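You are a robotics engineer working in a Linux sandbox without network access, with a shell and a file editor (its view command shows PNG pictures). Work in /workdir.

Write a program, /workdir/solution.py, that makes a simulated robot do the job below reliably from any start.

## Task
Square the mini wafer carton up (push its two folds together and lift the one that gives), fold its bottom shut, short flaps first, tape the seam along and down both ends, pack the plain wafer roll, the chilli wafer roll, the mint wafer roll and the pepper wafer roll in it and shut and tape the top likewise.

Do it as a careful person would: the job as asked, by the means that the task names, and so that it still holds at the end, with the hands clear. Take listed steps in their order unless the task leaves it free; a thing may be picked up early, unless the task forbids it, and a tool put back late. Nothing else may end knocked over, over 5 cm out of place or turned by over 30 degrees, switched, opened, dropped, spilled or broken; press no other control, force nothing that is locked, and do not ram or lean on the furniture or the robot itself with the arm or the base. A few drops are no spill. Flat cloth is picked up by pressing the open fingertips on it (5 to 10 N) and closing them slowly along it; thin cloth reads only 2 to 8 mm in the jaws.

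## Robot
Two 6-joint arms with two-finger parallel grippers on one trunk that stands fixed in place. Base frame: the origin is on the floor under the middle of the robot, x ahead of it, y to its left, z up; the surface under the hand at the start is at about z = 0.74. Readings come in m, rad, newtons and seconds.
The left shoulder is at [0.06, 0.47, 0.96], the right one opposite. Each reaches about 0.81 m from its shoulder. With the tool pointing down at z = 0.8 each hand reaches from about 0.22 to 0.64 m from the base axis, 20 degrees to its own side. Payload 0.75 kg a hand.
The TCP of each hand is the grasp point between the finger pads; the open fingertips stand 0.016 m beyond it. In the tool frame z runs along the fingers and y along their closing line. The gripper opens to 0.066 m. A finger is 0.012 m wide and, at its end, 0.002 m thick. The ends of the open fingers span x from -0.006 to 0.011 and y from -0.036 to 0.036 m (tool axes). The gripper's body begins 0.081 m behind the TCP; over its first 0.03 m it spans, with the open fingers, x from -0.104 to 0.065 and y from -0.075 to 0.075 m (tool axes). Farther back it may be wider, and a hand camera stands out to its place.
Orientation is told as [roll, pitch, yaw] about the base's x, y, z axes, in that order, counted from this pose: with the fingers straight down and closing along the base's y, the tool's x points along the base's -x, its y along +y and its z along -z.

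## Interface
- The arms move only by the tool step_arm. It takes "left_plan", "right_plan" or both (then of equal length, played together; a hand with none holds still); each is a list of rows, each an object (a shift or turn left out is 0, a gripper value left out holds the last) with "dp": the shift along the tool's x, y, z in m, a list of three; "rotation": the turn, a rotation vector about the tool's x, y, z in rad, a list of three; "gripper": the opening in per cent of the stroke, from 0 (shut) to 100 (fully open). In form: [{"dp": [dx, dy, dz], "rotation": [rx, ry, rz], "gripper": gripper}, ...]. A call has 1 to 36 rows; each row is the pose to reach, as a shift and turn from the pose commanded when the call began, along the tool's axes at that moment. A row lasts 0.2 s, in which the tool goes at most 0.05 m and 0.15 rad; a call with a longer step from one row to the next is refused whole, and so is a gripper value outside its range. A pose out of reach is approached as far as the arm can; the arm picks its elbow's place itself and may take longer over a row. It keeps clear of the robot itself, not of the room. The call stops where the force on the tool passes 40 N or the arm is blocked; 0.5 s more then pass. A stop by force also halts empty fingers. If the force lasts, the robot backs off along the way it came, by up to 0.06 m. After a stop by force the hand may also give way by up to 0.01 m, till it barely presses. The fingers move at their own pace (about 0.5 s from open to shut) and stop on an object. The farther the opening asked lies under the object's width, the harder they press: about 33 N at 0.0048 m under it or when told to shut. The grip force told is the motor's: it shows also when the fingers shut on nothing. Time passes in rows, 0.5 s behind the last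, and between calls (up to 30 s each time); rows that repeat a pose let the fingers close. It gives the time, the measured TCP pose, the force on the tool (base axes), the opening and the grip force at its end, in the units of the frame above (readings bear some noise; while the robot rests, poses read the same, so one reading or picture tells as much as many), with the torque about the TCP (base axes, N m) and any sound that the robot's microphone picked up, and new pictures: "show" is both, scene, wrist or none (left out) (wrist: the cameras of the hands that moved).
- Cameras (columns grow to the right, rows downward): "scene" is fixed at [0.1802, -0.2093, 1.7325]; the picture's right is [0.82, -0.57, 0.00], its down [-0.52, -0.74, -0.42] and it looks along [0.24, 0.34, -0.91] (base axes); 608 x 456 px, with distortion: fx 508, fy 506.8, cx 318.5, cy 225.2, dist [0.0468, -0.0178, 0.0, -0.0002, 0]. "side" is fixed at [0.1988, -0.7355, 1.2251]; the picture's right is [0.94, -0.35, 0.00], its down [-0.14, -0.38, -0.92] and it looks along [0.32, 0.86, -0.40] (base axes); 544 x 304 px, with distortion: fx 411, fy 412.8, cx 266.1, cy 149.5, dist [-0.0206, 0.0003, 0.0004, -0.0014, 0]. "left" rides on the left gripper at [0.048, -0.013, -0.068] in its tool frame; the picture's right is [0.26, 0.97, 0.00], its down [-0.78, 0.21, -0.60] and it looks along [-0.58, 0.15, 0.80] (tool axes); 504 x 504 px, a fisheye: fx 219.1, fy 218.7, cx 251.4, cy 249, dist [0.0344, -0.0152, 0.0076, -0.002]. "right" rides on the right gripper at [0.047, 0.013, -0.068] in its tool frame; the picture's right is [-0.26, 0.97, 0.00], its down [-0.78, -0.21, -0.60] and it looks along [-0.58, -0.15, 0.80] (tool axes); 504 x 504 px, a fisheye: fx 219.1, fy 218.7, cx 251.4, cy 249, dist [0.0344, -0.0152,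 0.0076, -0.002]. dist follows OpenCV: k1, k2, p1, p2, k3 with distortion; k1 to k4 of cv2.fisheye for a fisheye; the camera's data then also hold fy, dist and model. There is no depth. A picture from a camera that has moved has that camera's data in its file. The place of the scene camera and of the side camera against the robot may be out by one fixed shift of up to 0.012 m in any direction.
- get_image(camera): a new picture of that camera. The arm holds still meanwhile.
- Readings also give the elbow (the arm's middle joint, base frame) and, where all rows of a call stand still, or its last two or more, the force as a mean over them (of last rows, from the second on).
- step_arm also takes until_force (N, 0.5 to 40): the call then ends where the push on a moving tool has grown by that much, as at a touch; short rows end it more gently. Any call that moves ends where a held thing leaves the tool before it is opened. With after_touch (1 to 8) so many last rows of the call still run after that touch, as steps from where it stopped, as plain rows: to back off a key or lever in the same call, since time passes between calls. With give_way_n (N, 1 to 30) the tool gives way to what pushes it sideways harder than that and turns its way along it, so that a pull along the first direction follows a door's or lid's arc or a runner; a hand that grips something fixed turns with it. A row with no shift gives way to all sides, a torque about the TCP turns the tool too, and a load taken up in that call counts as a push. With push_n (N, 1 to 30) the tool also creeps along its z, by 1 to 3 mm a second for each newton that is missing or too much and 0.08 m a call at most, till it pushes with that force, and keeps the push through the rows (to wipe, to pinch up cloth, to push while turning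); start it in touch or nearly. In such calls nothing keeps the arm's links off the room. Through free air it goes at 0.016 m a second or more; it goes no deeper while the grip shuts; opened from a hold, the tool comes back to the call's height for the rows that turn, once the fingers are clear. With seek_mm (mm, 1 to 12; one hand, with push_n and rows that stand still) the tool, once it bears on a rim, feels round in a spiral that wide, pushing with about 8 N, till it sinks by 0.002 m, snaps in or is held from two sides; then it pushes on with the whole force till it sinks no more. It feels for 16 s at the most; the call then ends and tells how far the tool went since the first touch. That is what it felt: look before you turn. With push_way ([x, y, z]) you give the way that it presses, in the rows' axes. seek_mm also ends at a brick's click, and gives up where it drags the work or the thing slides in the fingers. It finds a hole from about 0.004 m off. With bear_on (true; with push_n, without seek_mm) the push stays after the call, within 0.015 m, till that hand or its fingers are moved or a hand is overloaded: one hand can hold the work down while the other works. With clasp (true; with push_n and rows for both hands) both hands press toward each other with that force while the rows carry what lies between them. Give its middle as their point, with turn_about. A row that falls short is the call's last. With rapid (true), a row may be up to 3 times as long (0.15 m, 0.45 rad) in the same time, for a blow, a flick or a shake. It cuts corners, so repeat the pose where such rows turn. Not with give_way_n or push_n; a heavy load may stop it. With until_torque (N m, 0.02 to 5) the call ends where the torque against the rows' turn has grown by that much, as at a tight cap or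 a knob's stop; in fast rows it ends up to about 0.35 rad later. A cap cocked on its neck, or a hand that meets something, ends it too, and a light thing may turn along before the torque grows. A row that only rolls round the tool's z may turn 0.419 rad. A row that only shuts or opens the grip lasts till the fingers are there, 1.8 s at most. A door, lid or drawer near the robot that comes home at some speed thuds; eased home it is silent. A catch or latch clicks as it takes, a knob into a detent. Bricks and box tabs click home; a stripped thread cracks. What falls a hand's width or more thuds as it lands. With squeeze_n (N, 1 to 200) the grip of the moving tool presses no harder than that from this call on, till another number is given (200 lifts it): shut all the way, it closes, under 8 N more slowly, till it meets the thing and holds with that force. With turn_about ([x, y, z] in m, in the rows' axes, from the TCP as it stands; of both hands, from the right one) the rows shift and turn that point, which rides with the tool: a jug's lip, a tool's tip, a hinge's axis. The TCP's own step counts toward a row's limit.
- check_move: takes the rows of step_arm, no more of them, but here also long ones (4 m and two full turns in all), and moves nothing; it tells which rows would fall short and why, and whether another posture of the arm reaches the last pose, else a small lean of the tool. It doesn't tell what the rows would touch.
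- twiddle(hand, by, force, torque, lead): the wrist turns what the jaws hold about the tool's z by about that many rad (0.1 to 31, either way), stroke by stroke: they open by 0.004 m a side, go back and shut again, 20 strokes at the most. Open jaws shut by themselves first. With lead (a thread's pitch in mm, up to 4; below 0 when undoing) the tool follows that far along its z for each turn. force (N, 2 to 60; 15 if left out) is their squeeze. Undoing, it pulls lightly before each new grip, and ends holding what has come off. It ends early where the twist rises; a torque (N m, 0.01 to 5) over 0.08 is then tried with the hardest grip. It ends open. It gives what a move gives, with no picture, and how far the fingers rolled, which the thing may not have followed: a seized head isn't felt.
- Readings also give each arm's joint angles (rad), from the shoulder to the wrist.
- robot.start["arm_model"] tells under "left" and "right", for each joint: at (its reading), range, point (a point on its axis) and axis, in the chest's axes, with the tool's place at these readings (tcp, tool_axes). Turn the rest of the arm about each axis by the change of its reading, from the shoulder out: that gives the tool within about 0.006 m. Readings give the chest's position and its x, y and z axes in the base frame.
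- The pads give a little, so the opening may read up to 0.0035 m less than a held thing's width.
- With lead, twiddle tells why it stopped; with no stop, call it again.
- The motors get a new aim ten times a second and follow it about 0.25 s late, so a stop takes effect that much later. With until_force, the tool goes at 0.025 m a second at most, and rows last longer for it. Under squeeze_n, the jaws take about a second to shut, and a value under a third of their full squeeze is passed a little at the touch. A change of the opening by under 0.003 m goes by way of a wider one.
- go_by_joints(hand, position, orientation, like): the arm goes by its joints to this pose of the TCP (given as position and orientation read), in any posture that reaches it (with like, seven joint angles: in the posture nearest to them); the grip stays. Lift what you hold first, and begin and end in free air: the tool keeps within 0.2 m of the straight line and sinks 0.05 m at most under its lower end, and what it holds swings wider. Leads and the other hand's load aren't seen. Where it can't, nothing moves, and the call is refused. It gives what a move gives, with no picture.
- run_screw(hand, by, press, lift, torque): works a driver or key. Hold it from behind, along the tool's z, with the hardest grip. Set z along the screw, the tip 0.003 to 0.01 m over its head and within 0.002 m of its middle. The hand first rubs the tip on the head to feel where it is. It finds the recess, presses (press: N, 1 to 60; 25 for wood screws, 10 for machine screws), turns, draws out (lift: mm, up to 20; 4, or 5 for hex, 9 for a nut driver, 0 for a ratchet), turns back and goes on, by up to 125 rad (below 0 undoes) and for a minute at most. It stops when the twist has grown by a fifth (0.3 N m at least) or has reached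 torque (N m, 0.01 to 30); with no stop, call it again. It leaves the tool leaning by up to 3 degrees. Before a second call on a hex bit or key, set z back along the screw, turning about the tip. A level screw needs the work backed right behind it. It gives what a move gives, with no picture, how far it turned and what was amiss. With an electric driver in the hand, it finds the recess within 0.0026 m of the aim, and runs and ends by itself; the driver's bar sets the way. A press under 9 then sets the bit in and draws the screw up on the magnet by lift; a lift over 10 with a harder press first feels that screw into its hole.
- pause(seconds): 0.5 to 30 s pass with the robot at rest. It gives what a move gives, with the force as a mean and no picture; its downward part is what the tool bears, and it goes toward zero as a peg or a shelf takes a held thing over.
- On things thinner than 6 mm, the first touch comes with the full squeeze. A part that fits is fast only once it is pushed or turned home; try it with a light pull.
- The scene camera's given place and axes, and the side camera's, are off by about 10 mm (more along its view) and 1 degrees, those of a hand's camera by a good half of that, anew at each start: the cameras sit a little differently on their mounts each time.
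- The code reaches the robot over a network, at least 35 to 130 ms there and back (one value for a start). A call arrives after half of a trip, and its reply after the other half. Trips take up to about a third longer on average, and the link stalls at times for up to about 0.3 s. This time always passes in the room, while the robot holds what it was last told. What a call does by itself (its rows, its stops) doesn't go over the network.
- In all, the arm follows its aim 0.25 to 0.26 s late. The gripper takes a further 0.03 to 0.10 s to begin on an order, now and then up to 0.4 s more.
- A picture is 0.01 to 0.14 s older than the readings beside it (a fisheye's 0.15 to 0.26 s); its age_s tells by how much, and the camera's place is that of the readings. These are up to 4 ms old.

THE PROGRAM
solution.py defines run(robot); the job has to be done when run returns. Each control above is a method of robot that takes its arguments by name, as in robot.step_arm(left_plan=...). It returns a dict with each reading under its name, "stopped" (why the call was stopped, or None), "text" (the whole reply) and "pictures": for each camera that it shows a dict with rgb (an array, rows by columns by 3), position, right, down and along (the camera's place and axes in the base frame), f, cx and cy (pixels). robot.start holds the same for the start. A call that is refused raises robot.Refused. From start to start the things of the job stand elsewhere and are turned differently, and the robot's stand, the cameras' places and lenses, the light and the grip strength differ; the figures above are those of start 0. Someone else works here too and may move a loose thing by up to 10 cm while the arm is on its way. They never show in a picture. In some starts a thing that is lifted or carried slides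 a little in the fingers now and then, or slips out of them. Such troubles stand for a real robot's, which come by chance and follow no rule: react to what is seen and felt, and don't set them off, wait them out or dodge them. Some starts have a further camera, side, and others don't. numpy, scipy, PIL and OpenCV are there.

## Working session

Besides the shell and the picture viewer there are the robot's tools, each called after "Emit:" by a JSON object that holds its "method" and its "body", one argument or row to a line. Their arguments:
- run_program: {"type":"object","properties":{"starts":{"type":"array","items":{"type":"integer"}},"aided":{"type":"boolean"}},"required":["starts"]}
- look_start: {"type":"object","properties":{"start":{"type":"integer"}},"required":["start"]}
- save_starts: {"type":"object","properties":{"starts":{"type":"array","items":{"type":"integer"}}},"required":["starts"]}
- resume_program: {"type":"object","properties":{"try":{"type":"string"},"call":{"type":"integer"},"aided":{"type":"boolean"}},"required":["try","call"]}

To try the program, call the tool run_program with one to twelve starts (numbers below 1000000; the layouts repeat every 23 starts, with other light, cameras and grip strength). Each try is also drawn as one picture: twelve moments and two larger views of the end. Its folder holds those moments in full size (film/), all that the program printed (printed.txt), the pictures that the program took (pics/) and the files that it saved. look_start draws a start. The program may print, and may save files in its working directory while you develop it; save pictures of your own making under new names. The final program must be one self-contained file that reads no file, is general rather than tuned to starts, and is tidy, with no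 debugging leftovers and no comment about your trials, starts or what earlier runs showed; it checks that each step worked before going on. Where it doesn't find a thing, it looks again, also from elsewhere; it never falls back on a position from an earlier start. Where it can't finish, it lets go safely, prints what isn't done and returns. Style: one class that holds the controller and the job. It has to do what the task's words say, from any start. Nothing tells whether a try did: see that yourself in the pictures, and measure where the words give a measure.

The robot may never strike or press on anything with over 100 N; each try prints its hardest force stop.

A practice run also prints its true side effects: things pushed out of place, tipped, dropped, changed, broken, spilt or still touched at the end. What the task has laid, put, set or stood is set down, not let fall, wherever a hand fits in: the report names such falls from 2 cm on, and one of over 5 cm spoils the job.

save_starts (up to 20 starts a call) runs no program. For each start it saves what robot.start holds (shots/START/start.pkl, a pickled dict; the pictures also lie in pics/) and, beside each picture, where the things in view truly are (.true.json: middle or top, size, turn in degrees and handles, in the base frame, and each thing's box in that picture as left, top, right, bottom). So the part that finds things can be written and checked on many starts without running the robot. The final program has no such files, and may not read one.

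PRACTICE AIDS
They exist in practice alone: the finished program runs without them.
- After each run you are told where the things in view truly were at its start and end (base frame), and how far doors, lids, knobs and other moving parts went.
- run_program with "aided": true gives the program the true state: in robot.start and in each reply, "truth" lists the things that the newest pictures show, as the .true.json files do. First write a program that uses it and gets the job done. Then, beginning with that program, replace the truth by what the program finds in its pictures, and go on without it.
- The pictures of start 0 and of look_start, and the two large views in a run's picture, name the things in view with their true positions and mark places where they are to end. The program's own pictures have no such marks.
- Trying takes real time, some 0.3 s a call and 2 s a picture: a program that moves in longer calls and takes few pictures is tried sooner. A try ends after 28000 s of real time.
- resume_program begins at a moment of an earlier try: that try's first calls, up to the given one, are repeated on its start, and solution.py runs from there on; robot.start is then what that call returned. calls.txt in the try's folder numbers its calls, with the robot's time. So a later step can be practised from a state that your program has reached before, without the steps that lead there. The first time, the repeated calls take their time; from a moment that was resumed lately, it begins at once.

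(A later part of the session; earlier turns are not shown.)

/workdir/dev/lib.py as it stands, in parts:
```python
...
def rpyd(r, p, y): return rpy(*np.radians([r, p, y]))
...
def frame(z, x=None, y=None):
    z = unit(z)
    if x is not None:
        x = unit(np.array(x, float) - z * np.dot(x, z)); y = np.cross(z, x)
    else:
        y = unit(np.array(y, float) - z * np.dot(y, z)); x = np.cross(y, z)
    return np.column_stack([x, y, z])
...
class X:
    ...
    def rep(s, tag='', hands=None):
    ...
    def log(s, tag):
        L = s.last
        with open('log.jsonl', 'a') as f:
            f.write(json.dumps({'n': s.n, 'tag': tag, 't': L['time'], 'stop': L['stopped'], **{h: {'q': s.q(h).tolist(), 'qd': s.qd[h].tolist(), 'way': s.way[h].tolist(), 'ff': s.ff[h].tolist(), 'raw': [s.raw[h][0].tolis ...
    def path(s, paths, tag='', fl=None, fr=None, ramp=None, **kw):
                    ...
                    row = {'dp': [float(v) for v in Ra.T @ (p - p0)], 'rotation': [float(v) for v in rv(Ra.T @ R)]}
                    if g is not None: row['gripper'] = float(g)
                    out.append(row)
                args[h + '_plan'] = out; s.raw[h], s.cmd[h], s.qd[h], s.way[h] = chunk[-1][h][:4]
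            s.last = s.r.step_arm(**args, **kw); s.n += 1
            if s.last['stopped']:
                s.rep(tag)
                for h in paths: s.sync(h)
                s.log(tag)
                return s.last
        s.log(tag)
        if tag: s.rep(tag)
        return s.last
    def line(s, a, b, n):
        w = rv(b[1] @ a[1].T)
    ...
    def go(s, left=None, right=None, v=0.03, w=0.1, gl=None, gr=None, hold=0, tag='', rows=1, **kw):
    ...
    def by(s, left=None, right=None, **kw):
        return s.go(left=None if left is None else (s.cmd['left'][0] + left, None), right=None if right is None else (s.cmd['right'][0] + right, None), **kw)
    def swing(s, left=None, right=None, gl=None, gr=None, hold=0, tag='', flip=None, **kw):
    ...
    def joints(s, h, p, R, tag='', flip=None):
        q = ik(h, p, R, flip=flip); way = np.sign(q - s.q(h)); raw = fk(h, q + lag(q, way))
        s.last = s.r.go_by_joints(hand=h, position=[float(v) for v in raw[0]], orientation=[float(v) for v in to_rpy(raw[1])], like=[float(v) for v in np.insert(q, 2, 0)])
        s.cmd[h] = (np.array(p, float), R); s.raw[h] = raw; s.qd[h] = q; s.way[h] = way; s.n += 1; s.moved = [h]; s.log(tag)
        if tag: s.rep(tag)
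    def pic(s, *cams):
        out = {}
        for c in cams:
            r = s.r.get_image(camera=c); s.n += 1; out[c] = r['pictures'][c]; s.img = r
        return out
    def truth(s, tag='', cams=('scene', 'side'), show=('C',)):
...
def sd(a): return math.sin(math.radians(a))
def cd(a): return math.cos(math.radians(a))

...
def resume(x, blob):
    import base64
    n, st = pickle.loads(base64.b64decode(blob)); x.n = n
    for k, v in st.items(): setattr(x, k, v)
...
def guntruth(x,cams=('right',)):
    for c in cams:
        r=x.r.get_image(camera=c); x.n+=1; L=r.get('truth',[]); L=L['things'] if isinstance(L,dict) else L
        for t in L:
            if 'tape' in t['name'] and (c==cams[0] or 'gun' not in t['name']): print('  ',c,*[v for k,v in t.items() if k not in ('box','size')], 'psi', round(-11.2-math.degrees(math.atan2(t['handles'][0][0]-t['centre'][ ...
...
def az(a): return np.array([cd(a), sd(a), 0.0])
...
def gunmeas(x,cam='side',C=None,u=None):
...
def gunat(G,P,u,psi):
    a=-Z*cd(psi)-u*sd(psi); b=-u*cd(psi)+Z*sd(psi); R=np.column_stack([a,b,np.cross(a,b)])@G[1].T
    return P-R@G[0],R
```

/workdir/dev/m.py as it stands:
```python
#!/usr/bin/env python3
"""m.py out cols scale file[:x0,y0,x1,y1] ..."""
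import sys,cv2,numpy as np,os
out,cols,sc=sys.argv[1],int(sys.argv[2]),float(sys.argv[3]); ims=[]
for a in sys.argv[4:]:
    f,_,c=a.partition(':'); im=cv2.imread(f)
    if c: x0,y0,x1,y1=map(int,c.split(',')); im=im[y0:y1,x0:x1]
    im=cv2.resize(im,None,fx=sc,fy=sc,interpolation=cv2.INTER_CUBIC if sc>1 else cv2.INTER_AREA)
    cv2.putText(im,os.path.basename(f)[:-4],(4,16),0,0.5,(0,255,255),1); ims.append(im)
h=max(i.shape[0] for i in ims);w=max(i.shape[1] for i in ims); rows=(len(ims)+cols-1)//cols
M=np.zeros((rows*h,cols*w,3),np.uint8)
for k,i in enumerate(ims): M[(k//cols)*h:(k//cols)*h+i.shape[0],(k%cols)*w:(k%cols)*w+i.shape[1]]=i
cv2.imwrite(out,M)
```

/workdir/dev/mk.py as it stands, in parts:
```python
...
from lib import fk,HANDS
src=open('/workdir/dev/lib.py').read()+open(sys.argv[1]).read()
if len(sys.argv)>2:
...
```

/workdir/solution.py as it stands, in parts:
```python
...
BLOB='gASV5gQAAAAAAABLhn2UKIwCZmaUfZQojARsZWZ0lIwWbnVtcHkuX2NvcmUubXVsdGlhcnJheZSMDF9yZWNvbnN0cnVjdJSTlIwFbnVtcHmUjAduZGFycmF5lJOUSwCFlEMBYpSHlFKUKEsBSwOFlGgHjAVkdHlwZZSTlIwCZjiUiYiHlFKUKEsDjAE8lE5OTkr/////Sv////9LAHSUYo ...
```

View /workdir/tmp/a.png

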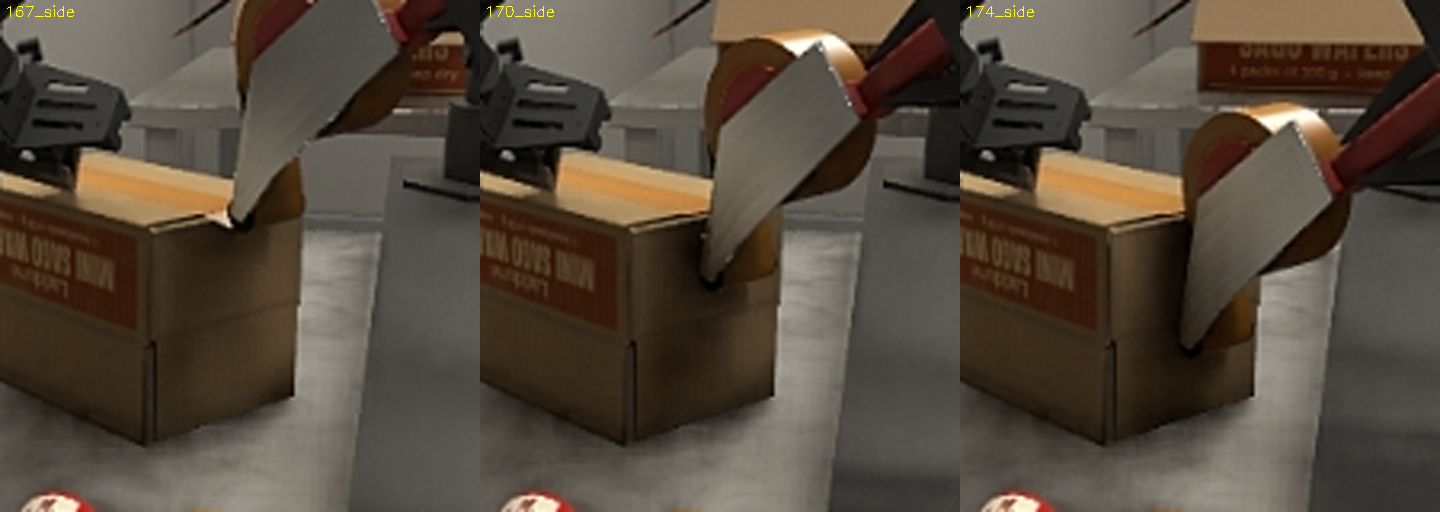

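Emit:
{"method": "resume_program", "body": {
  "try": "runs/046_start15",
  "call": 134,
  "aided": true
}}

```text
start 15: the program ran to its end; ended at 232 s after 10 calls; force stops 0; side effects: mixed case back bottom is still touched; tape gun is still touched; picture: runs/047_start15/film.png
truly, at the start (base frame, m): mini wafer carton middle [0.365, 0.032, 0.742], turned -90.0 degrees; plain wafer roll middle [0.25, 0.27, 0.765], turned -88.0 degrees; mini wafer carton inside top [0.33, 0.032, 0.816], turned -90.0 degrees; chilli wafer roll middle [0.336, 0.262, 0.765], turned -93.0 degrees; mint wafer roll middle [0.422, 0.27, 0.765], turned -89.0 degrees; pepper wafer roll middle [0.508, 0.262, 0.765], turned -92.0 degrees; mini wafer carton front bottom flap middle [0.287, 0.032, 0.742], turned to 0.0 degrees (shut 90.0, open 0.0); mini wafer carton back bottom flap middle [0.287, -0.112, 0.751], turned to 0.0 degrees (shut 90.0, open 0.0); mini wafer carton left bottom flap middle [0.291, 0.08, 0.748], turned to 0.0 degrees (shut 90.0, open 0.0); mini wafer carton back wall middle [0.365, -0.112, 0.751], turned to 178.0 degrees (shut 90.0, open 0.0); mini wafer carton left wall middle [0.365, 0.08, 0.748], turned to 2.0 degrees (shut 90.0, open 0.0); mini wafer carton front top flap middle [0.443, 0.032, 0.742], turned to 0.0 degrees (shut 90.0, open 0.0); mini wafer carton back top flap middle [0.443, -0.112, 0.751], turned to 0.0 degrees (shut 90.0, open 0.0); mini wafer carton left top flap middle [0.439, 0.08, 0.748], turned to 0.0 degrees (shut 90.0, open 0.0)
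truly, at the end (base frame, m): mini wafer carton middle [0.328, -0.152, 0.854], turned -38.0 degrees; plain wafer roll middle [0.25, 0.27, 0.765], turned -88.0 degrees; mini wafer carton inside top [0.373, -0.093, 0.889], turned -38.0 degrees; chilli wafer roll middle [0.336, 0.262, 0.765], turned -93.0 degrees; mint wafer roll middle [0.422, 0.27, 0.765], turned -89.0 degrees; pepper wafer roll middle [0.508, 0.262, 0.765], turned -92.0 degrees; mini wafer carton back bottom flap middle [0.396, -0.063, 0.894], turned to 90.3 degrees (shut 90.0, open 0.0); mini wafer carton back wall middle [0.419, -0.034, 0.854], turned to 90.0 degrees (shut 90.0, open 0.0); red tape gun middle [0.219, 0.025, 0.973], turned -41.0 degrees; mini wafer carton front bottom flap middle [0.35, -0.123, 0.895], turned to 90.1 degrees (shut 90.0, open 0.0); mini wafer carton left bottom flap middle [0.306, -0.041, 0.891], turned to 90.0 degrees (shut 90.0, open 0.0); mini wafer carton right bottom flap middle [0.44, -0.145, 0.891], turned to 90.0 degrees (shut 90.0, open 0.0); mini wafer carton back top flap middle [0.419, -0.034, 0.776], turned to -0.1 degrees (shut 90.0, open 0.0); mini wafer carton left wall middle [0.277, -0.018, 0.854], turned to 90.0 degrees (shut 90.0, open 0.0); mini wafer carton right wall middle [0.47, -0.167, 0.854], turned to 90.0 degrees (shut 90.0, open 0.0); mini wafer carton left top flap middle [0.277, -0.018, 0.78], turned to 0.5 degrees (shut 90.0, open 0.0)
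truly, parts that move: mini wafer carton front bottom flap turns from 90 (shut) to 0 (open) degrees: 0 at the start, 0 to 90.3 on the way, 90.1 at the end; mini wafer carton back bottom flap turns from 90 (shut) to 0 (open) degrees: 0 at the start, 0 to 90.3 on the way, 90.3 at the end; mini wafer carton left bottom flap turns from 90 (shut) to 0 (open) degrees: 0 at the start, 0 to 90 on the way, 90 at the end; mini wafer carton back wall turns from 90 (shut) to 0 (open) degrees: 178 at the start, 90 to 178 on the way, 90 at the end; mini wafer carton left wall turns from 90 (shut) to 0 (open) degrees: 2 at the start, 2 to 90 on the way, 90 at the end; mini wafer carton front top flap turns from 90 (shut) to 0 (open) degrees: 0 at the start, 0 to 0 on the way, 0 at the end; mini wafer carton back top flap turns from 90 (shut) to 0 (open) degrees: 0 at the start, -2.8 to 0 on the way, -0.1 at the end; mini wafer carton left top flap turns from 90 (shut) to 0 (open) degrees: 0 at the start, 0 to 0.5 on the way, 0.5 at the end
#135 psi50 |r 166,82,979 e=3,-3,-4 eR=0,0,-1 F=-2,8,-4 g=22.6/22
   roller s,l,z [139.   6. -81.] psi 45 lat 2 twist -4.2 M [0.28, 0.22, -0.03]
#137 psi43 |r 176,73,997 e=-2,1,-2 eR=1,1,-1 F=-5,9,-2 g=22.6/22
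   roller s,l,z [149.   6. -79.] psi 38 lat 2 twist -4.1 M [0.3, 0.33, -0.09]
#139 psi36 |r 187,61,1014 e=-8,2,2 eR=2,1,-0 F=-6,10,-0 g=22.6/22
   roller s,l,z [157.   3. -73.] psi 30 lat 0 twist -4.0 M [0.48, 0.46, 0.04]
#141 psi30 |r 200,51,1028 e=-10,3,7 eR=2,1,-0 F=-8,10,2 g=22.7/22
   roller s,l,z [162.   2. -67.] psi 24 lat -0 twist -3.8 M [0.48, 0.63, -0.07]
#143 away |r 185,66,1026 e=-1,1,-0 eR=1,0,-0 F=1,-6,-6 g=22.7/23
   T: heard: snap
   roller s,l,z [179.   3. -68.] psi 25 lat 1 twist -3.9 M [0.26, 0.14, 0.06]
```

```bash
cd /workdir; cat > dev/e1.py <<'EOF'
def run(robot):
    x = X(robot); resume(x,BLOB); mock=x.r.__class__.__name__=='Mock'
    C,a=np.array([0.373,-0.094,0.8965]),142; u=az(a); r=0.015; W=Z*3.4; w=az(a-90)
    G=(np.array([0.1354,0.0276,0.1509]),np.array([[0.6268,-0.0018,0.7792],[-0.0028,-1,0],[0.7791,-0.0022,-0.6268]]))
    m=(lambda: G) if mock else lambda: gunmeas(x,'side',C,u)
    g=lambda s,z,psi: gunat(G,C+u*s+Z*z,u,psi)
    e=0.1236
    x.by(left=[0.0,0.05,0.08],fl=[0,0,0],ramp=1)
    x.go(right=[g(e+r+0.04,0.06,30),g(0.05,0.10,10),g(-0.17,0.08,0)],v=0.025,hold=1,tag='away'); print(m()); x.truth()
    P=C+u*0.2+Z*0.03+w*0.03
    x.joints('left',P,frame(-u*sd(50)-Z*cd(50),x=Z)); x.pic('left')
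    x.joints('left',C+w*0.1-u*0.1+Z*0.1,frame(-w*sd(50)-Z*cd(50)-u*0.5,x=Z)); x.pic('left')
EOF
python3 dev/mk.py dev/e1.py 47 144
```

```text
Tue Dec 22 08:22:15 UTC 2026
/workdir/runs/047_start15 144 143 away None
DRY FAIL TypeError("unsupported operand type(s) for -: 'NoneType' and 'float'") 12
```

```bash
cd /workdir; python3 - <<'EOF'
s=open('dev/e1.py').read()
s=s.replace("    x.joints('left',C+w*0.1-u*0.1+Z*0.1,frame(-w*sd(50)-Z*cd(50)-u*0.5,x=Z)); x.pic('left')\n","")
s=s.replace("P=C+u*0.2+Z*0.03+w*0.03","P=C+u*0.17+Z*0.03+w*0.02").replace("frame(-u*sd(50)-Z*cd(50),x=Z)","frame(-u*sd(30)-Z*cd(30),x=-Z)")
open('dev/e1.py','w').write(s)
EOF
python3 dev/mk.py dev/e1.py 47 144
```

```text
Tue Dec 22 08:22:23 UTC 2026
/workdir/runs/047_start15 144 143 away None
dry run ok
```

Emit:
{"method": "resume_program", "body": {
  "try": "runs/047_start15",
  "call": 144,
  "aided": true
}}

```text
start 15: the program ran to its end; ended at 243 s after 7 calls; force stops 0; side effects: tape gun is still touched; picture: runs/048_start15/film.png
truly, at the start (base frame, m): mini wafer carton middle [0.365, 0.032, 0.742], turned -90.0 degrees; plain wafer roll middle [0.25, 0.27, 0.765], turned -88.0 degrees; mini wafer carton inside top [0.33, 0.032, 0.816], turned -90.0 degrees; chilli wafer roll middle [0.336, 0.262, 0.765], turned -93.0 degrees; mint wafer roll middle [0.422, 0.27, 0.765], turned -89.0 degrees; pepper wafer roll middle [0.508, 0.262, 0.765], turned -92.0 degrees; mini wafer carton front bottom flap middle [0.287, 0.032, 0.742], turned to 0.0 degrees (shut 90.0, open 0.0); mini wafer carton back bottom flap middle [0.287, -0.112, 0.751], turned to 0.0 degrees (shut 90.0, open 0.0); mini wafer carton left bottom flap middle [0.291, 0.08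, 0.748], turned to 0.0 degrees (shut 90.0, open 0.0); mini wafer carton back wall middle [0.365, -0.112, 0.751], turned to 178.0 degrees (shut 90.0, open 0.0); mini wafer carton left wall middle [0.365, 0.08, 0.748], turned to 2.0 degrees (shut 90.0, open 0.0); mini wafer carton front top flap middle [0.443, 0.032, 0.742], turned to 0.0 degrees (shut 90.0, open 0.0); mini wafer carton back top flap middle [0.443, -0.112, 0.751], turned to 0.0 degrees (shut 90.0, open 0.0); mini wafer carton left top flap middle [0.439, 0.08, 0.748], turned to 0.0 degrees (shut 90.0, open 0.0)
truly, at the end (base frame, m): mini wafer carton middle [0.328, -0.152, 0.854], turned -38.0 degrees; plain wafer roll middle [0.25, 0.27, 0.765], turned -88.0 degrees; mini wafer carton inside top [0.373, -0.093, 0.889], turned -38.0 degrees; chilli wafer roll middle [0.336, 0.262, 0.765], turned -93.0 degrees; mint wafer roll middle [0.422, 0.27, 0.765], turned -89.0 degrees; pepper wafer roll middle [0.508, 0.262, 0.765], turned -92.0 degrees; mini wafer carton left wall middle [0.277, -0.018, 0.854], turned to 90.0 degrees (shut 90.0, open 0.0); mini wafer carton left bottom flap middle [0.306, -0.041, 0.891], turned to 90.0 degrees (shut 90.0, open 0.0); red tape gun middle [0.545, -0.226, 1.111], turned 109.0 degrees; mini wafer carton left top flap middle [0.277, -0.018, 0.78], turned to 0.5 degrees (shut 90.0, open 0.0); mini wafer carton back bottom flap middle [0.396, -0.063, 0.894], turned to 90.3 degrees (shut 90.0, open 0.0); mini wafer carton front bottom flap middle [0.35, -0.123, 0.895], turned to 90.0 degrees (shut 90.0, open 0.0); mini wafer carton back wall middle [0.419, -0.034, 0.854], turned to 90.0 degrees (shut 90.0, open 0.0); mini wafer carton back top flap middle [0.419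, -0.034, 0.776], turned to -0.1 degrees (shut 90.0, open 0.0); mini wafer carton front top flap middle [0.328, -0.151, 0.776], turned to 1.1 degrees (shut 90.0, open 0.0); mini wafer carton right bottom flap middle [0.44, -0.145, 0.891], turned to 90.0 degrees (shut 90.0, open 0.0)
truly, parts that move: mini wafer carton front bottom flap turns from 90 (shut) to 0 (open) degrees: 0 at the start, 0 to 90.1 on the way, 90 at the end; mini wafer carton back bottom flap turns from 90 (shut) to 0 (open) degrees: 0 at the start, 0 to 90.3 on the way, 90.3 at the end; mini wafer carton left bottom flap turns from 90 (shut) to 0 (open) degrees: 0 at the start, 0 to 90 on the way, 90 at the end; mini wafer carton back wall turns from 90 (shut) to 0 (open) degrees: 178 at the start, 90 to 178 on the way, 90 at the end; mini wafer carton left wall turns from 90 (shut) to 0 (open) degrees: 2 at the start, 2 to 90 on the way, 90 at the end; mini wafer carton front top flap turns from 90 (shut) to 0 (open) degrees: 0 at the start, 0 to 1.1 on the way, 1.1 at the end; mini wafer carton back top flap turns from 90 (shut) to 0 (open) degrees: 0 at the start, -0.2 to 0 on the way, -0.1 at the end; mini wafer carton left top flap turns from 90 (shut) to 0 (open) degrees: 0 at the start, 0 to 0.5 on the way, 0.5 at the end
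#146 away |r 536,-207,1179 e=0,1,-0 eR=-0,-0,0 F=-6,-3,-8 g=22.0/22
   roller s,l,z [-166.   -4.   77.] psi -1 lat -1 twist -1.2 M [0.07, -0.04, -0.08]
(array([0.1348, 0.032 , 0.1548]), array([[ 0.6137,  0.0131,  0.7894],
       [ 0.0213, -0.9998, -0.    ],
       [ 0.7892,  0.0169, -0.6139]]))
#149  walls r/b/l ?/90/90 bottom f/b/l/r 90/90.3/90/90 top f/b/l/r 1.1/-0.1/0.5/? | C [0.328, -0.152, 0.854] yaw -38.0 tilt 90
```

```bash
cd /workdir; p=runs/048_start15/pics; ls $p/*.png; s=$(ls $p/*side.png|tail -1); c=$(ls $p/*scene.png|tail -1); l=$(ls $p/*left.png|tail -1);  python3 dev/m.py tmp/a.png 2 2.4 $s:150,20,420,250 $c:300,80,600,340 ; python3 dev/m.py tmp/b.png 1 1.6 $l
```

```text
runs/048_start15/pics/188_side.png
runs/048_start15/pics/192_side.png
runs/048_start15/pics/193_scene.png
runs/048_start15/pics/194_side.png
runs/048_start15/pics/196_left.png
```

View /workdir/tmp/a.png

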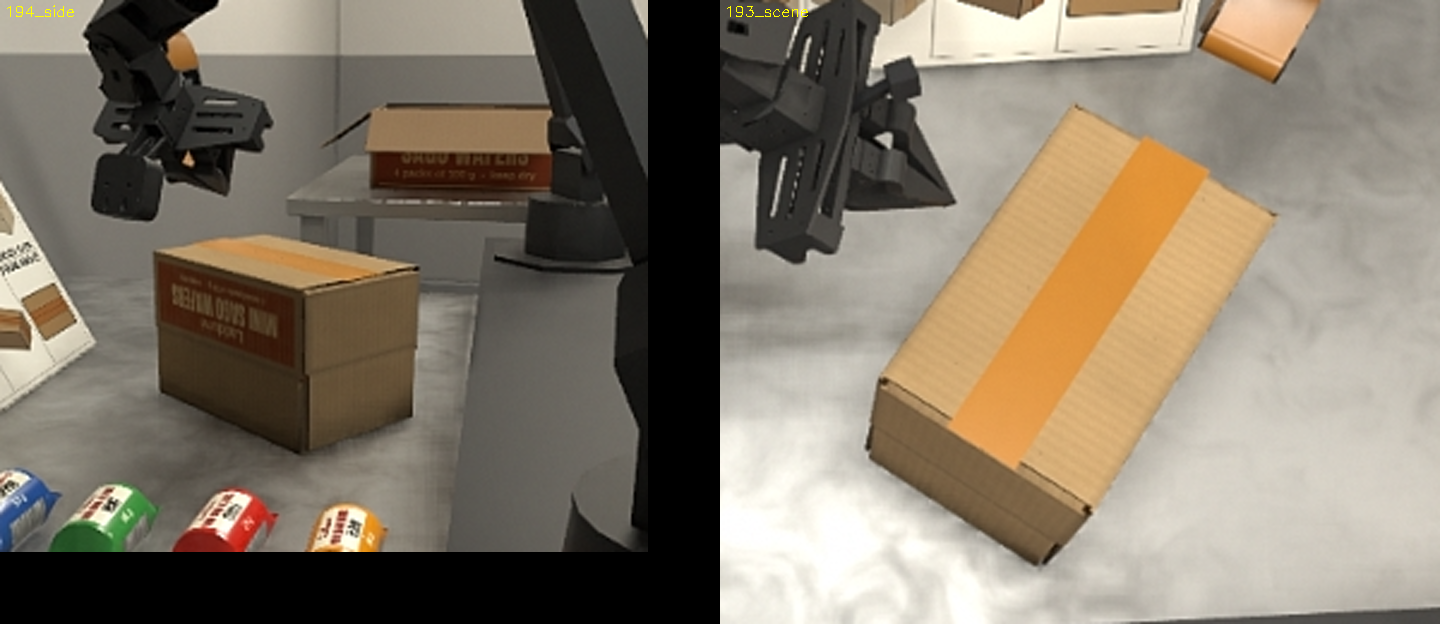

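View /workdir/tmp/b.png

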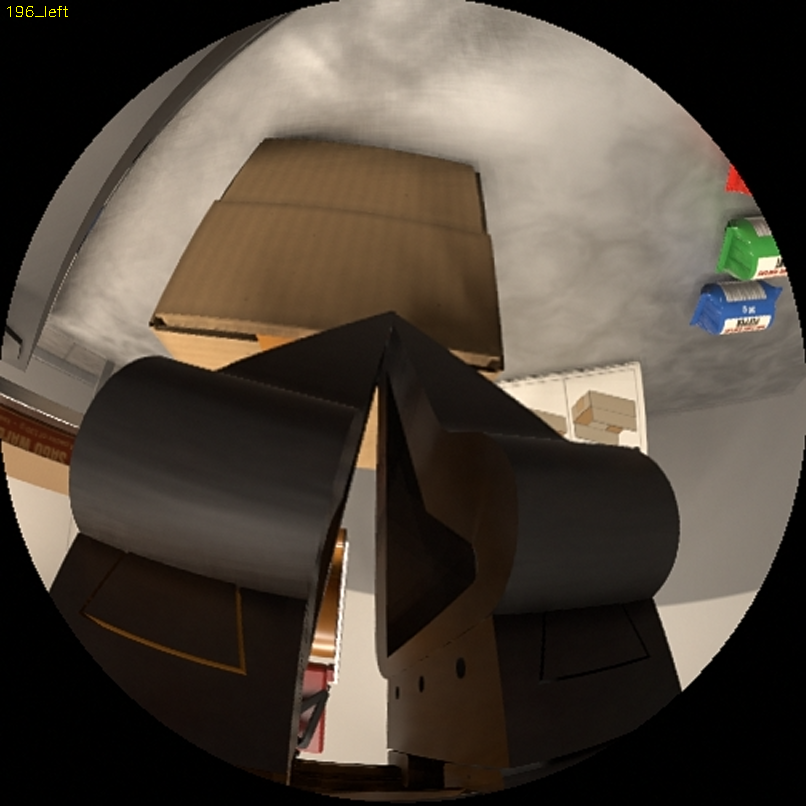

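```bash
cd /workdir; ls runs/046_start15/film runs/047_start15/film; p=runs/046_start15; python3 dev/m.py tmp/a.png 3 2.6 $p/pics/173_scene.png:320,200,500,380 $(ls runs/047_start15/pics/*side.png | tail -5 | sed 's/$/:230,70,410,250/'); grep -n -i "snap\|heard" -r runs/046_start15/*.txt runs/047_start15/*.txt
```

```text
runs/046_start15/film:
00_139s.png
01_147s.png
02_158s.png
03_158s.png
04_168s.png
05_178s.png
06_188s.png
07_200s.png
08_211s.png
09_211s.png
10_221s.png
11_222s.png

runs/047_start15/film:
00_178s.png
01_178s.png
02_188s.png
03_188s.png
04_200s.png
05_200s.png
06_211s.png
07_211s.png
08_224s.png
09_224s.png
10_232s.png
11_232s.png
runs/046_start15/printed.txt:5:   T: heard: rip
runs/046_start15/printed.txt:8:   T: heard: rip, rip, rip
runs/046_start15/printed.txt:13:   T: heard: rip, rip
runs/046_start15/printed.txt:16:   T: heard: rip
runs/047_start15/printed.txt:10:   T: heard: snap
```

View /workdir/tmp/a.png

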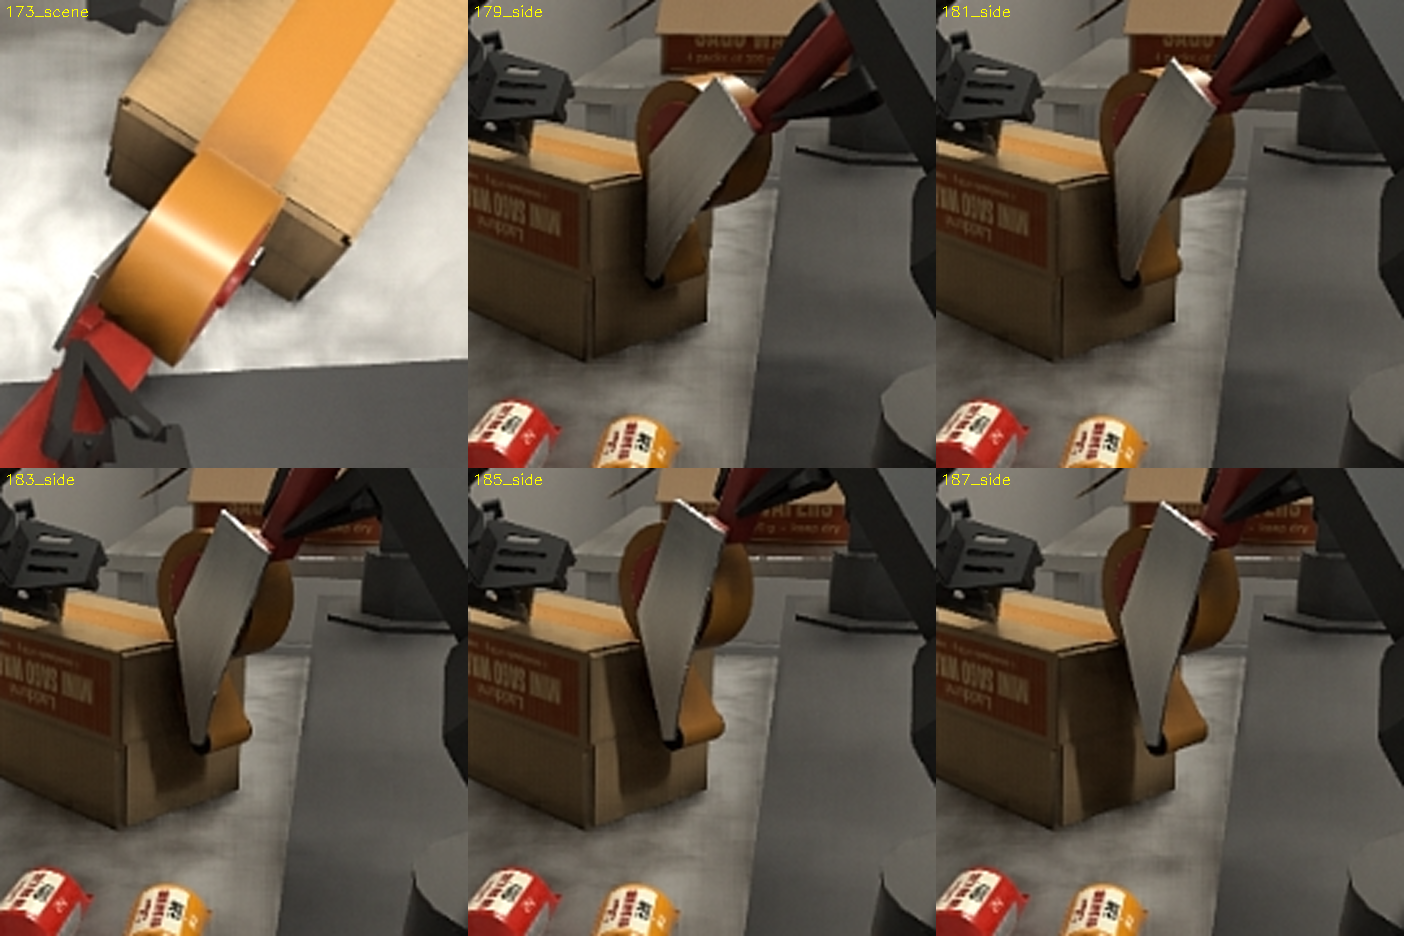

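```bash
cd /workdir; python3 - <<'EOF'
s=open('dev/lib.py').read()
s=s.replace("""        s.log(tag)
        if tag: s.rep(tag)
        return s.last
    def line""","""        s.log(tag)
        if tag: s.rep(tag)
        elif 'heard' in s.last['text']: print(f'#{s.n}', [l for l in s.last['text'].split('\\n') if 'heard' in l])
        return s.last
    def line""")
open('dev/lib.py','w').write(s)
EOF
cat > dev/e1.py <<'EOF'
def run(robot):
    x = X(robot); resume(x,BLOB); mock=x.r.__class__.__name__=='Mock'
    C,a=np.array([0.373,-0.094,0.8965]),142; u=az(a); r=0.015; W=Z*3.4; w=az(a-90)
    G=(np.array([0.1354,0.0276,0.1509]),np.array([[0.6268,-0.0018,0.7792],[-0.0028,-1,0],[0.7791,-0.0022,-0.6268]]))
    m=(lambda: G) if mock else lambda: gunmeas(x,'side',C,u)
    g=lambda s,z,psi: gunat(G,C+u*s+Z*z,u,psi)
    e=0.1236
    x.go(right=g(e+r+0.006,0.002,57),fr=W-Z*1,v=0.006,hold=1); m()
    x.go(right=g(e+r+0.006,-0.005,58),fr=W-Z*1,v=0.006,hold=1); m()
    x.go(right=g(e+r+0.006,-0.012,58),fr=W-Z*1,v=0.006,hold=1); m()
    x.go(right=g(e+r+0.02,-0.03,58),fr=W-Z*1,v=0.006,hold=1); m()
    x.go(right=g(e+r+0.04,-0.03,58),fr=W-Z*1,v=0.006,hold=1); m()
EOF
python3 dev/mk.py dev/e1.py 46 127
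```

```text
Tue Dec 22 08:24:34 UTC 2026
/workdir/runs/046_start15 127 126 out None
dry run ok
```

Emit:
{"method": "resume_program", "body": {
  "try": "runs/046_start15",
  "call": 127,
  "aided": true
}}

```text
start 15: the program ran to its end; ended at 223 s after 10 calls; force stops 0; side effects: mixed case back bottom is still touched; tape gun is still touched; picture: runs/049_start15/film.png
truly, at the start (base frame, m): mini wafer carton middle [0.365, 0.032, 0.742], turned -90.0 degrees; plain wafer roll middle [0.25, 0.27, 0.765], turned -88.0 degrees; mini wafer carton inside top [0.33, 0.032, 0.816], turned -90.0 degrees; chilli wafer roll middle [0.336, 0.262, 0.765], turned -93.0 degrees; mint wafer roll middle [0.422, 0.27, 0.765], turned -89.0 degrees; pepper wafer roll middle [0.508, 0.262, 0.765], turned -92.0 degrees; mini wafer carton front bottom flap middle [0.287, 0.032, 0.742], turned to 0.0 degrees (shut 90.0, open 0.0); mini wafer carton back bottom flap middle [0.287, -0.112, 0.751], turned to 0.0 degrees (shut 90.0, open 0.0); mini wafer carton left bottom flap middle [0.291, 0.08, 0.748], turned to 0.0 degrees (shut 90.0, open 0.0); mini wafer carton back wall middle [0.365, -0.112, 0.751], turned to 178.0 degrees (shut 90.0, open 0.0); mini wafer carton left wall middle [0.365, 0.08, 0.748], turned to 2.0 degrees (shut 90.0, open 0.0); mini wafer carton front top flap middle [0.443, 0.032, 0.742], turned to 0.0 degrees (shut 90.0, open 0.0); mini wafer carton back top flap middle [0.443, -0.112, 0.751], turned to 0.0 degrees (shut 90.0, open 0.0); mini wafer carton left top flap middle [0.439, 0.08, 0.748], turned to 0.0 degrees (shut 90.0, open 0.0)
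truly, at the end (base frame, m): mini wafer carton middle [0.328, -0.152, 0.854], turned -38.0 degrees; plain wafer roll middle [0.25, 0.27, 0.765], turned -88.0 degrees; mini wafer carton inside top [0.373, -0.093, 0.889], turned -38.0 degrees; chilli wafer roll middle [0.336, 0.262, 0.765], turned -93.0 degrees; mint wafer roll middle [0.422, 0.27, 0.765], turned -89.0 degrees; pepper wafer roll middle [0.508, 0.262, 0.765], turned -92.0 degrees; mini wafer carton back bottom flap middle [0.396, -0.063, 0.894], turned to 90.3 degrees (shut 90.0, open 0.0); mini wafer carton back wall middle [0.419, -0.034, 0.854], turned to 90.0 degrees (shut 90.0, open 0.0); red tape gun middle [0.163, 0.066, 0.971], turned -40.0 degrees; mini wafer carton front bottom flap middle [0.35, -0.123, 0.895], turned to 90.1 degrees (shut 90.0, open 0.0); mini wafer carton left bottom flap middle [0.306, -0.041, 0.891], turned to 90.0 degrees (shut 90.0, open 0.0); mini wafer carton right bottom flap middle [0.44, -0.145, 0.891], turned to 90.0 degrees (shut 90.0, open 0.0); mini wafer carton back top flap middle [0.419, -0.034, 0.776], turned to -0.2 degrees (shut 90.0, open 0.0); mini wafer carton left wall middle [0.277, -0.018, 0.854], turned to 90.0 degrees (shut 90.0, open 0.0); mini wafer carton right wall middle [0.469, -0.167, 0.854], turned to 90.0 degrees (shut 90.0, open 0.0); mini wafer carton left top flap middle [0.277, -0.018, 0.78], turned to 0.0 degrees (shut 90.0, open 0.0)
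truly, parts that move: mini wafer carton front bottom flap turns from 90 (shut) to 0 (open) degrees: 0 at the start, 0 to 90.3 on the way, 90.1 at the end; mini wafer carton back bottom flap turns from 90 (shut) to 0 (open) degrees: 0 at the start, 0 to 90.3 on the way, 90.3 at the end; mini wafer carton left bottom flap turns from 90 (shut) to 0 (open) degrees: 0 at the start, 0 to 90 on the way, 90 at the end; mini wafer carton back wall turns from 90 (shut) to 0 (open) degrees: 178 at the start, 90 to 178 on the way, 90 at the end; mini wafer carton left wall turns from 90 (shut) to 0 (open) degrees: 2 at the start, 2 to 90 on the way, 90 at the end; mini wafer carton front top flap turns from 90 (shut) to 0 (open) degrees: 0 at the start, 0 to 0 on the way, 0 at the end; mini wafer carton back top flap turns from 90 (shut) to 0 (open) degrees: 0 at the start, -2.8 to 0 on the way, -0.2 at the end; mini wafer carton left top flap turns from 90 (shut) to 0 (open) degrees: 0 at the start, 0 to 0 on the way, 0 at the end
   roller s,l,z [142.   7.  -6.] psi 56 lat 2 twist 0.4 M [0.26, 0.32, 0.12]
   roller s,l,z [141.   6. -14.] psi 57 lat 1 twist -0.1 M [0.28, 0.3, -0.03]
   roller s,l,z [140.   7. -19.] psi 57 lat 2 twist 0.1 M [0.22, 0.25, -0.04]
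   roller s,l,z [153.   6. -37.] psi 57 lat 1 twist 0.5 M [0.3, 0.25, 0.08]
   roller s,l,z [174.   8. -39.] psi 58 lat 2 twist 0.5 M [0.27, 0.33, 0.09]
```

```bash
cd /workdir; r=$(ls -d runs/*|tail -1); python3 dev/m.py tmp/a.png 3 3.6 runs/046_start15/pics/165_side.png:250,70,380,200 $(ls $r/pics/*side.png | tail -5 | sed 's/$/:250,70,380,200/'); ls runs/046_start15/pics/*side.png
```

```text
runs/046_start15/pics/144_side.png
runs/046_start15/pics/146_side.png
runs/046_start15/pics/152_side.png
runs/046_start15/pics/154_side.png
runs/046_start15/pics/162_side.png
runs/046_start15/pics/165_side.png
runs/046_start15/pics/167_side.png
runs/046_start15/pics/170_side.png
runs/046_start15/pics/172_side.png
runs/046_start15/pics/174_side.png
```

View /workdir/tmp/a.png

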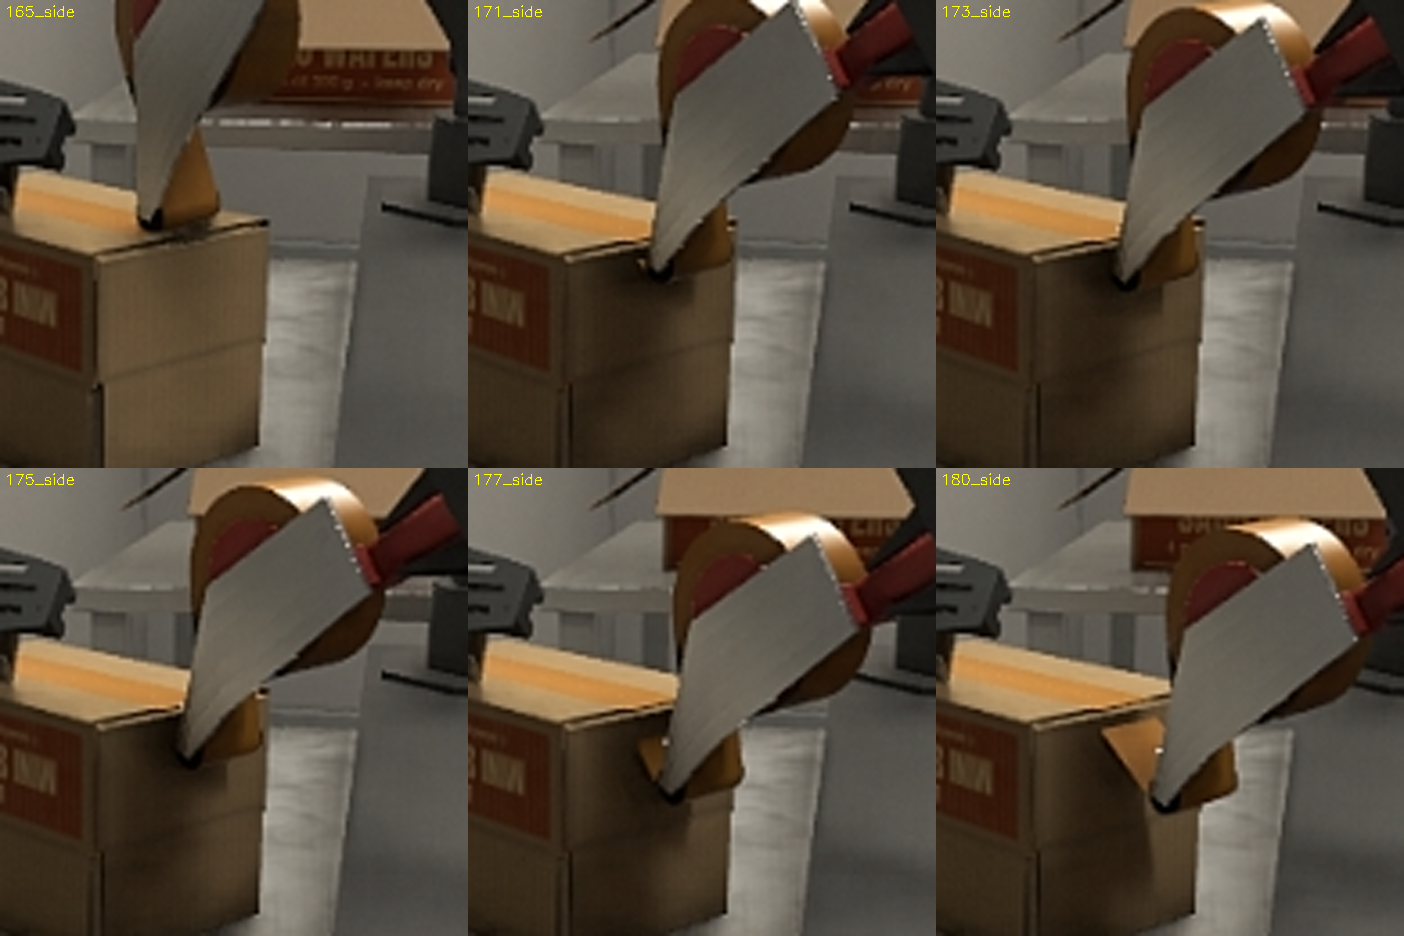

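```bash
cd /workdir; cat > dev/e1.py <<'EOF'
def run(robot):
    x = X(robot); resume(x,BLOB); mock=x.r.__class__.__name__=='Mock'
    C,a=np.array([0.373,-0.094,0.8965]),142; u=az(a); r=0.015; W=Z*3.4; w=az(a-90)
    H=np.array([0.295,-0.409,0.769]); G=H+0.04*az(10)+[-0.004,0,0]; RG=rpyd(0,0,184)
    arc=lambda t:(G+az(4)*0.2*(1-cd(t))+Z*0.2*sd(t),RG)
    x.swing(right=(arc(50)[0]+Z*0.08,RG))
    x.go(right=arc(50),v=0.015); 
    x.go(right=[arc(t) for t in (40,30,20,10)]+[(G-Z*0.003,RG)],v=0.012,fr=[0,0,0],hold=1,tag='down')
    x.go(gr=70,hold=2); x.by(right=[0,0,0.12]); guntruth(x,('side','right'))
    x.joints('right',C-u*0.18+Z*0.02,frame(u*sd(20)-Z*cd(20),x=-Z)); x.pic('right')
EOF
python3 dev/mk.py dev/e1.py 48 151
```

```text
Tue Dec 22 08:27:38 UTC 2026
/workdir/runs/048_start15 151 150  None
dry run ok
```

Emit:
{"method": "resume_program", "body": {
  "try": "runs/048_start15",
  "call": 151,
  "aided": true
}}

```text
start 15: the program ran to its end; ended at 258 s after 9 calls; force stops 0; side effects: none; picture: runs/050_start15/film.png
truly, at the start (base frame, m): mini wafer carton middle [0.365, 0.032, 0.742], turned -90.0 degrees; plain wafer roll middle [0.25, 0.27, 0.765], turned -88.0 degrees; mini wafer carton inside top [0.33, 0.032, 0.816], turned -90.0 degrees; chilli wafer roll middle [0.336, 0.262, 0.765], turned -93.0 degrees; mint wafer roll middle [0.422, 0.27, 0.765], turned -89.0 degrees; pepper wafer roll middle [0.508, 0.262, 0.765], turned -92.0 degrees; mini wafer carton front bottom flap middle [0.287, 0.032, 0.742], turned to 0.0 degrees (shut 90.0, open 0.0); mini wafer carton back bottom flap middle [0.287, -0.112, 0.751], turned to 0.0 degrees (shut 90.0, open 0.0); mini wafer carton left bottom flap middle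 [0.291, 0.08, 0.748], turned to 0.0 degrees (shut 90.0, open 0.0); mini wafer carton back wall middle [0.365, -0.112, 0.751], turned to 178.0 degrees (shut 90.0, open 0.0); mini wafer carton left wall middle [0.365, 0.08, 0.748], turned to 2.0 degrees (shut 90.0, open 0.0); mini wafer carton front top flap middle [0.443, 0.032, 0.742], turned to 0.0 degrees (shut 90.0, open 0.0); mini wafer carton back top flap middle [0.443, -0.112, 0.751], turned to 0.0 degrees (shut 90.0, open 0.0); mini wafer carton left top flap middle [0.439, 0.08, 0.748], turned to 0.0 degrees (shut 90.0, open 0.0)
truly, at the end (base frame, m): mini wafer carton middle [0.328, -0.152, 0.854], turned -38.0 degrees; plain wafer roll middle [0.25, 0.27, 0.765], turned -88.0 degrees; mini wafer carton inside top [0.373, -0.093, 0.889], turned -38.0 degrees; chilli wafer roll middle [0.336, 0.262, 0.765], turned -93.0 degrees; mint wafer roll middle [0.422, 0.27, 0.765], turned -89.0 degrees; pepper wafer roll middle [0.508, 0.262, 0.765], turned -92.0 degrees; mini wafer carton right wall middle [0.47, -0.167, 0.854], turned to 90.0 degrees (shut 90.0, open 0.0); mini wafer carton left wall middle [0.277, -0.018, 0.854], turned to 90.0 degrees (shut 90.0, open 0.0); mini wafer carton left bottom flap middle [0.306, -0.041, 0.891], turned to 90.0 degrees (shut 90.0, open 0.0); mini wafer carton right bottom flap middle [0.44, -0.145, 0.891], turned to 90.0 degrees (shut 90.0, open 0.0); mini wafer carton right top flap middle [0.469, -0.168, 0.78], turned to -0.0 degrees (shut 90.0, open 0.0); mini wafer carton left top flap middle [0.277, -0.018, 0.78], turned to 0.5 degrees (shut 90.0, open 0.0); mini wafer carton back bottom flap middle [0.396, -0.063, 0.894], turned to 90.3 degrees (shut 90.0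, open 0.0); mini wafer carton front bottom flap middle [0.35, -0.123, 0.895], turned to 90.0 degrees (shut 90.0, open 0.0); mini wafer carton back wall middle [0.419, -0.034, 0.854], turned to 90.0 degrees (shut 90.0, open 0.0); mini wafer carton back top flap middle [0.419, -0.034, 0.776], turned to -0.1 degrees (shut 90.0, open 0.0)
truly, parts that move: mini wafer carton front bottom flap turns from 90 (shut) to 0 (open) degrees: 0 at the start, 0 to 90.1 on the way, 90 at the end; mini wafer carton back bottom flap turns from 90 (shut) to 0 (open) degrees: 0 at the start, 0 to 90.3 on the way, 90.3 at the end; mini wafer carton left bottom flap turns from 90 (shut) to 0 (open) degrees: 0 at the start, 0 to 90 on the way, 90 at the end; mini wafer carton back wall turns from 90 (shut) to 0 (open) degrees: 178 at the start, 90 to 178 on the way, 90 at the end; mini wafer carton left wall turns from 90 (shut) to 0 (open) degrees: 2 at the start, 2 to 90 on the way, 90 at the end; mini wafer carton front top flap turns from 90 (shut) to 0 (open) degrees: 0 at the start, 0 to 1.1 on the way, 1.1 at the end; mini wafer carton back top flap turns from 90 (shut) to 0 (open) degrees: 0 at the start, -0.1 to 0 on the way, -0.1 at the end; mini wafer carton left top flap turns from 90 (shut) to 0 (open) degrees: 0 at the start, 0 to 0.5 on the way, 0.5 at the end
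#154 down |r 330,-402,767 e=-0,0,1 eR=-0,-0,-0 F=0,-1,1 g=21.7/21
   side red tape gun [0.389, -0.38, 0.769] 5.0 0 [0.74, 0.798] [[0.297, -0.406, 0.769]] psi 78.8
```

```bash
cd /workdir; r=$(ls -d runs/*|tail -1); python3 dev/m.py tmp/a.png 2 1.3 $(ls $r/pics/*right.png | tail -2)
```

```text
(no output)
```

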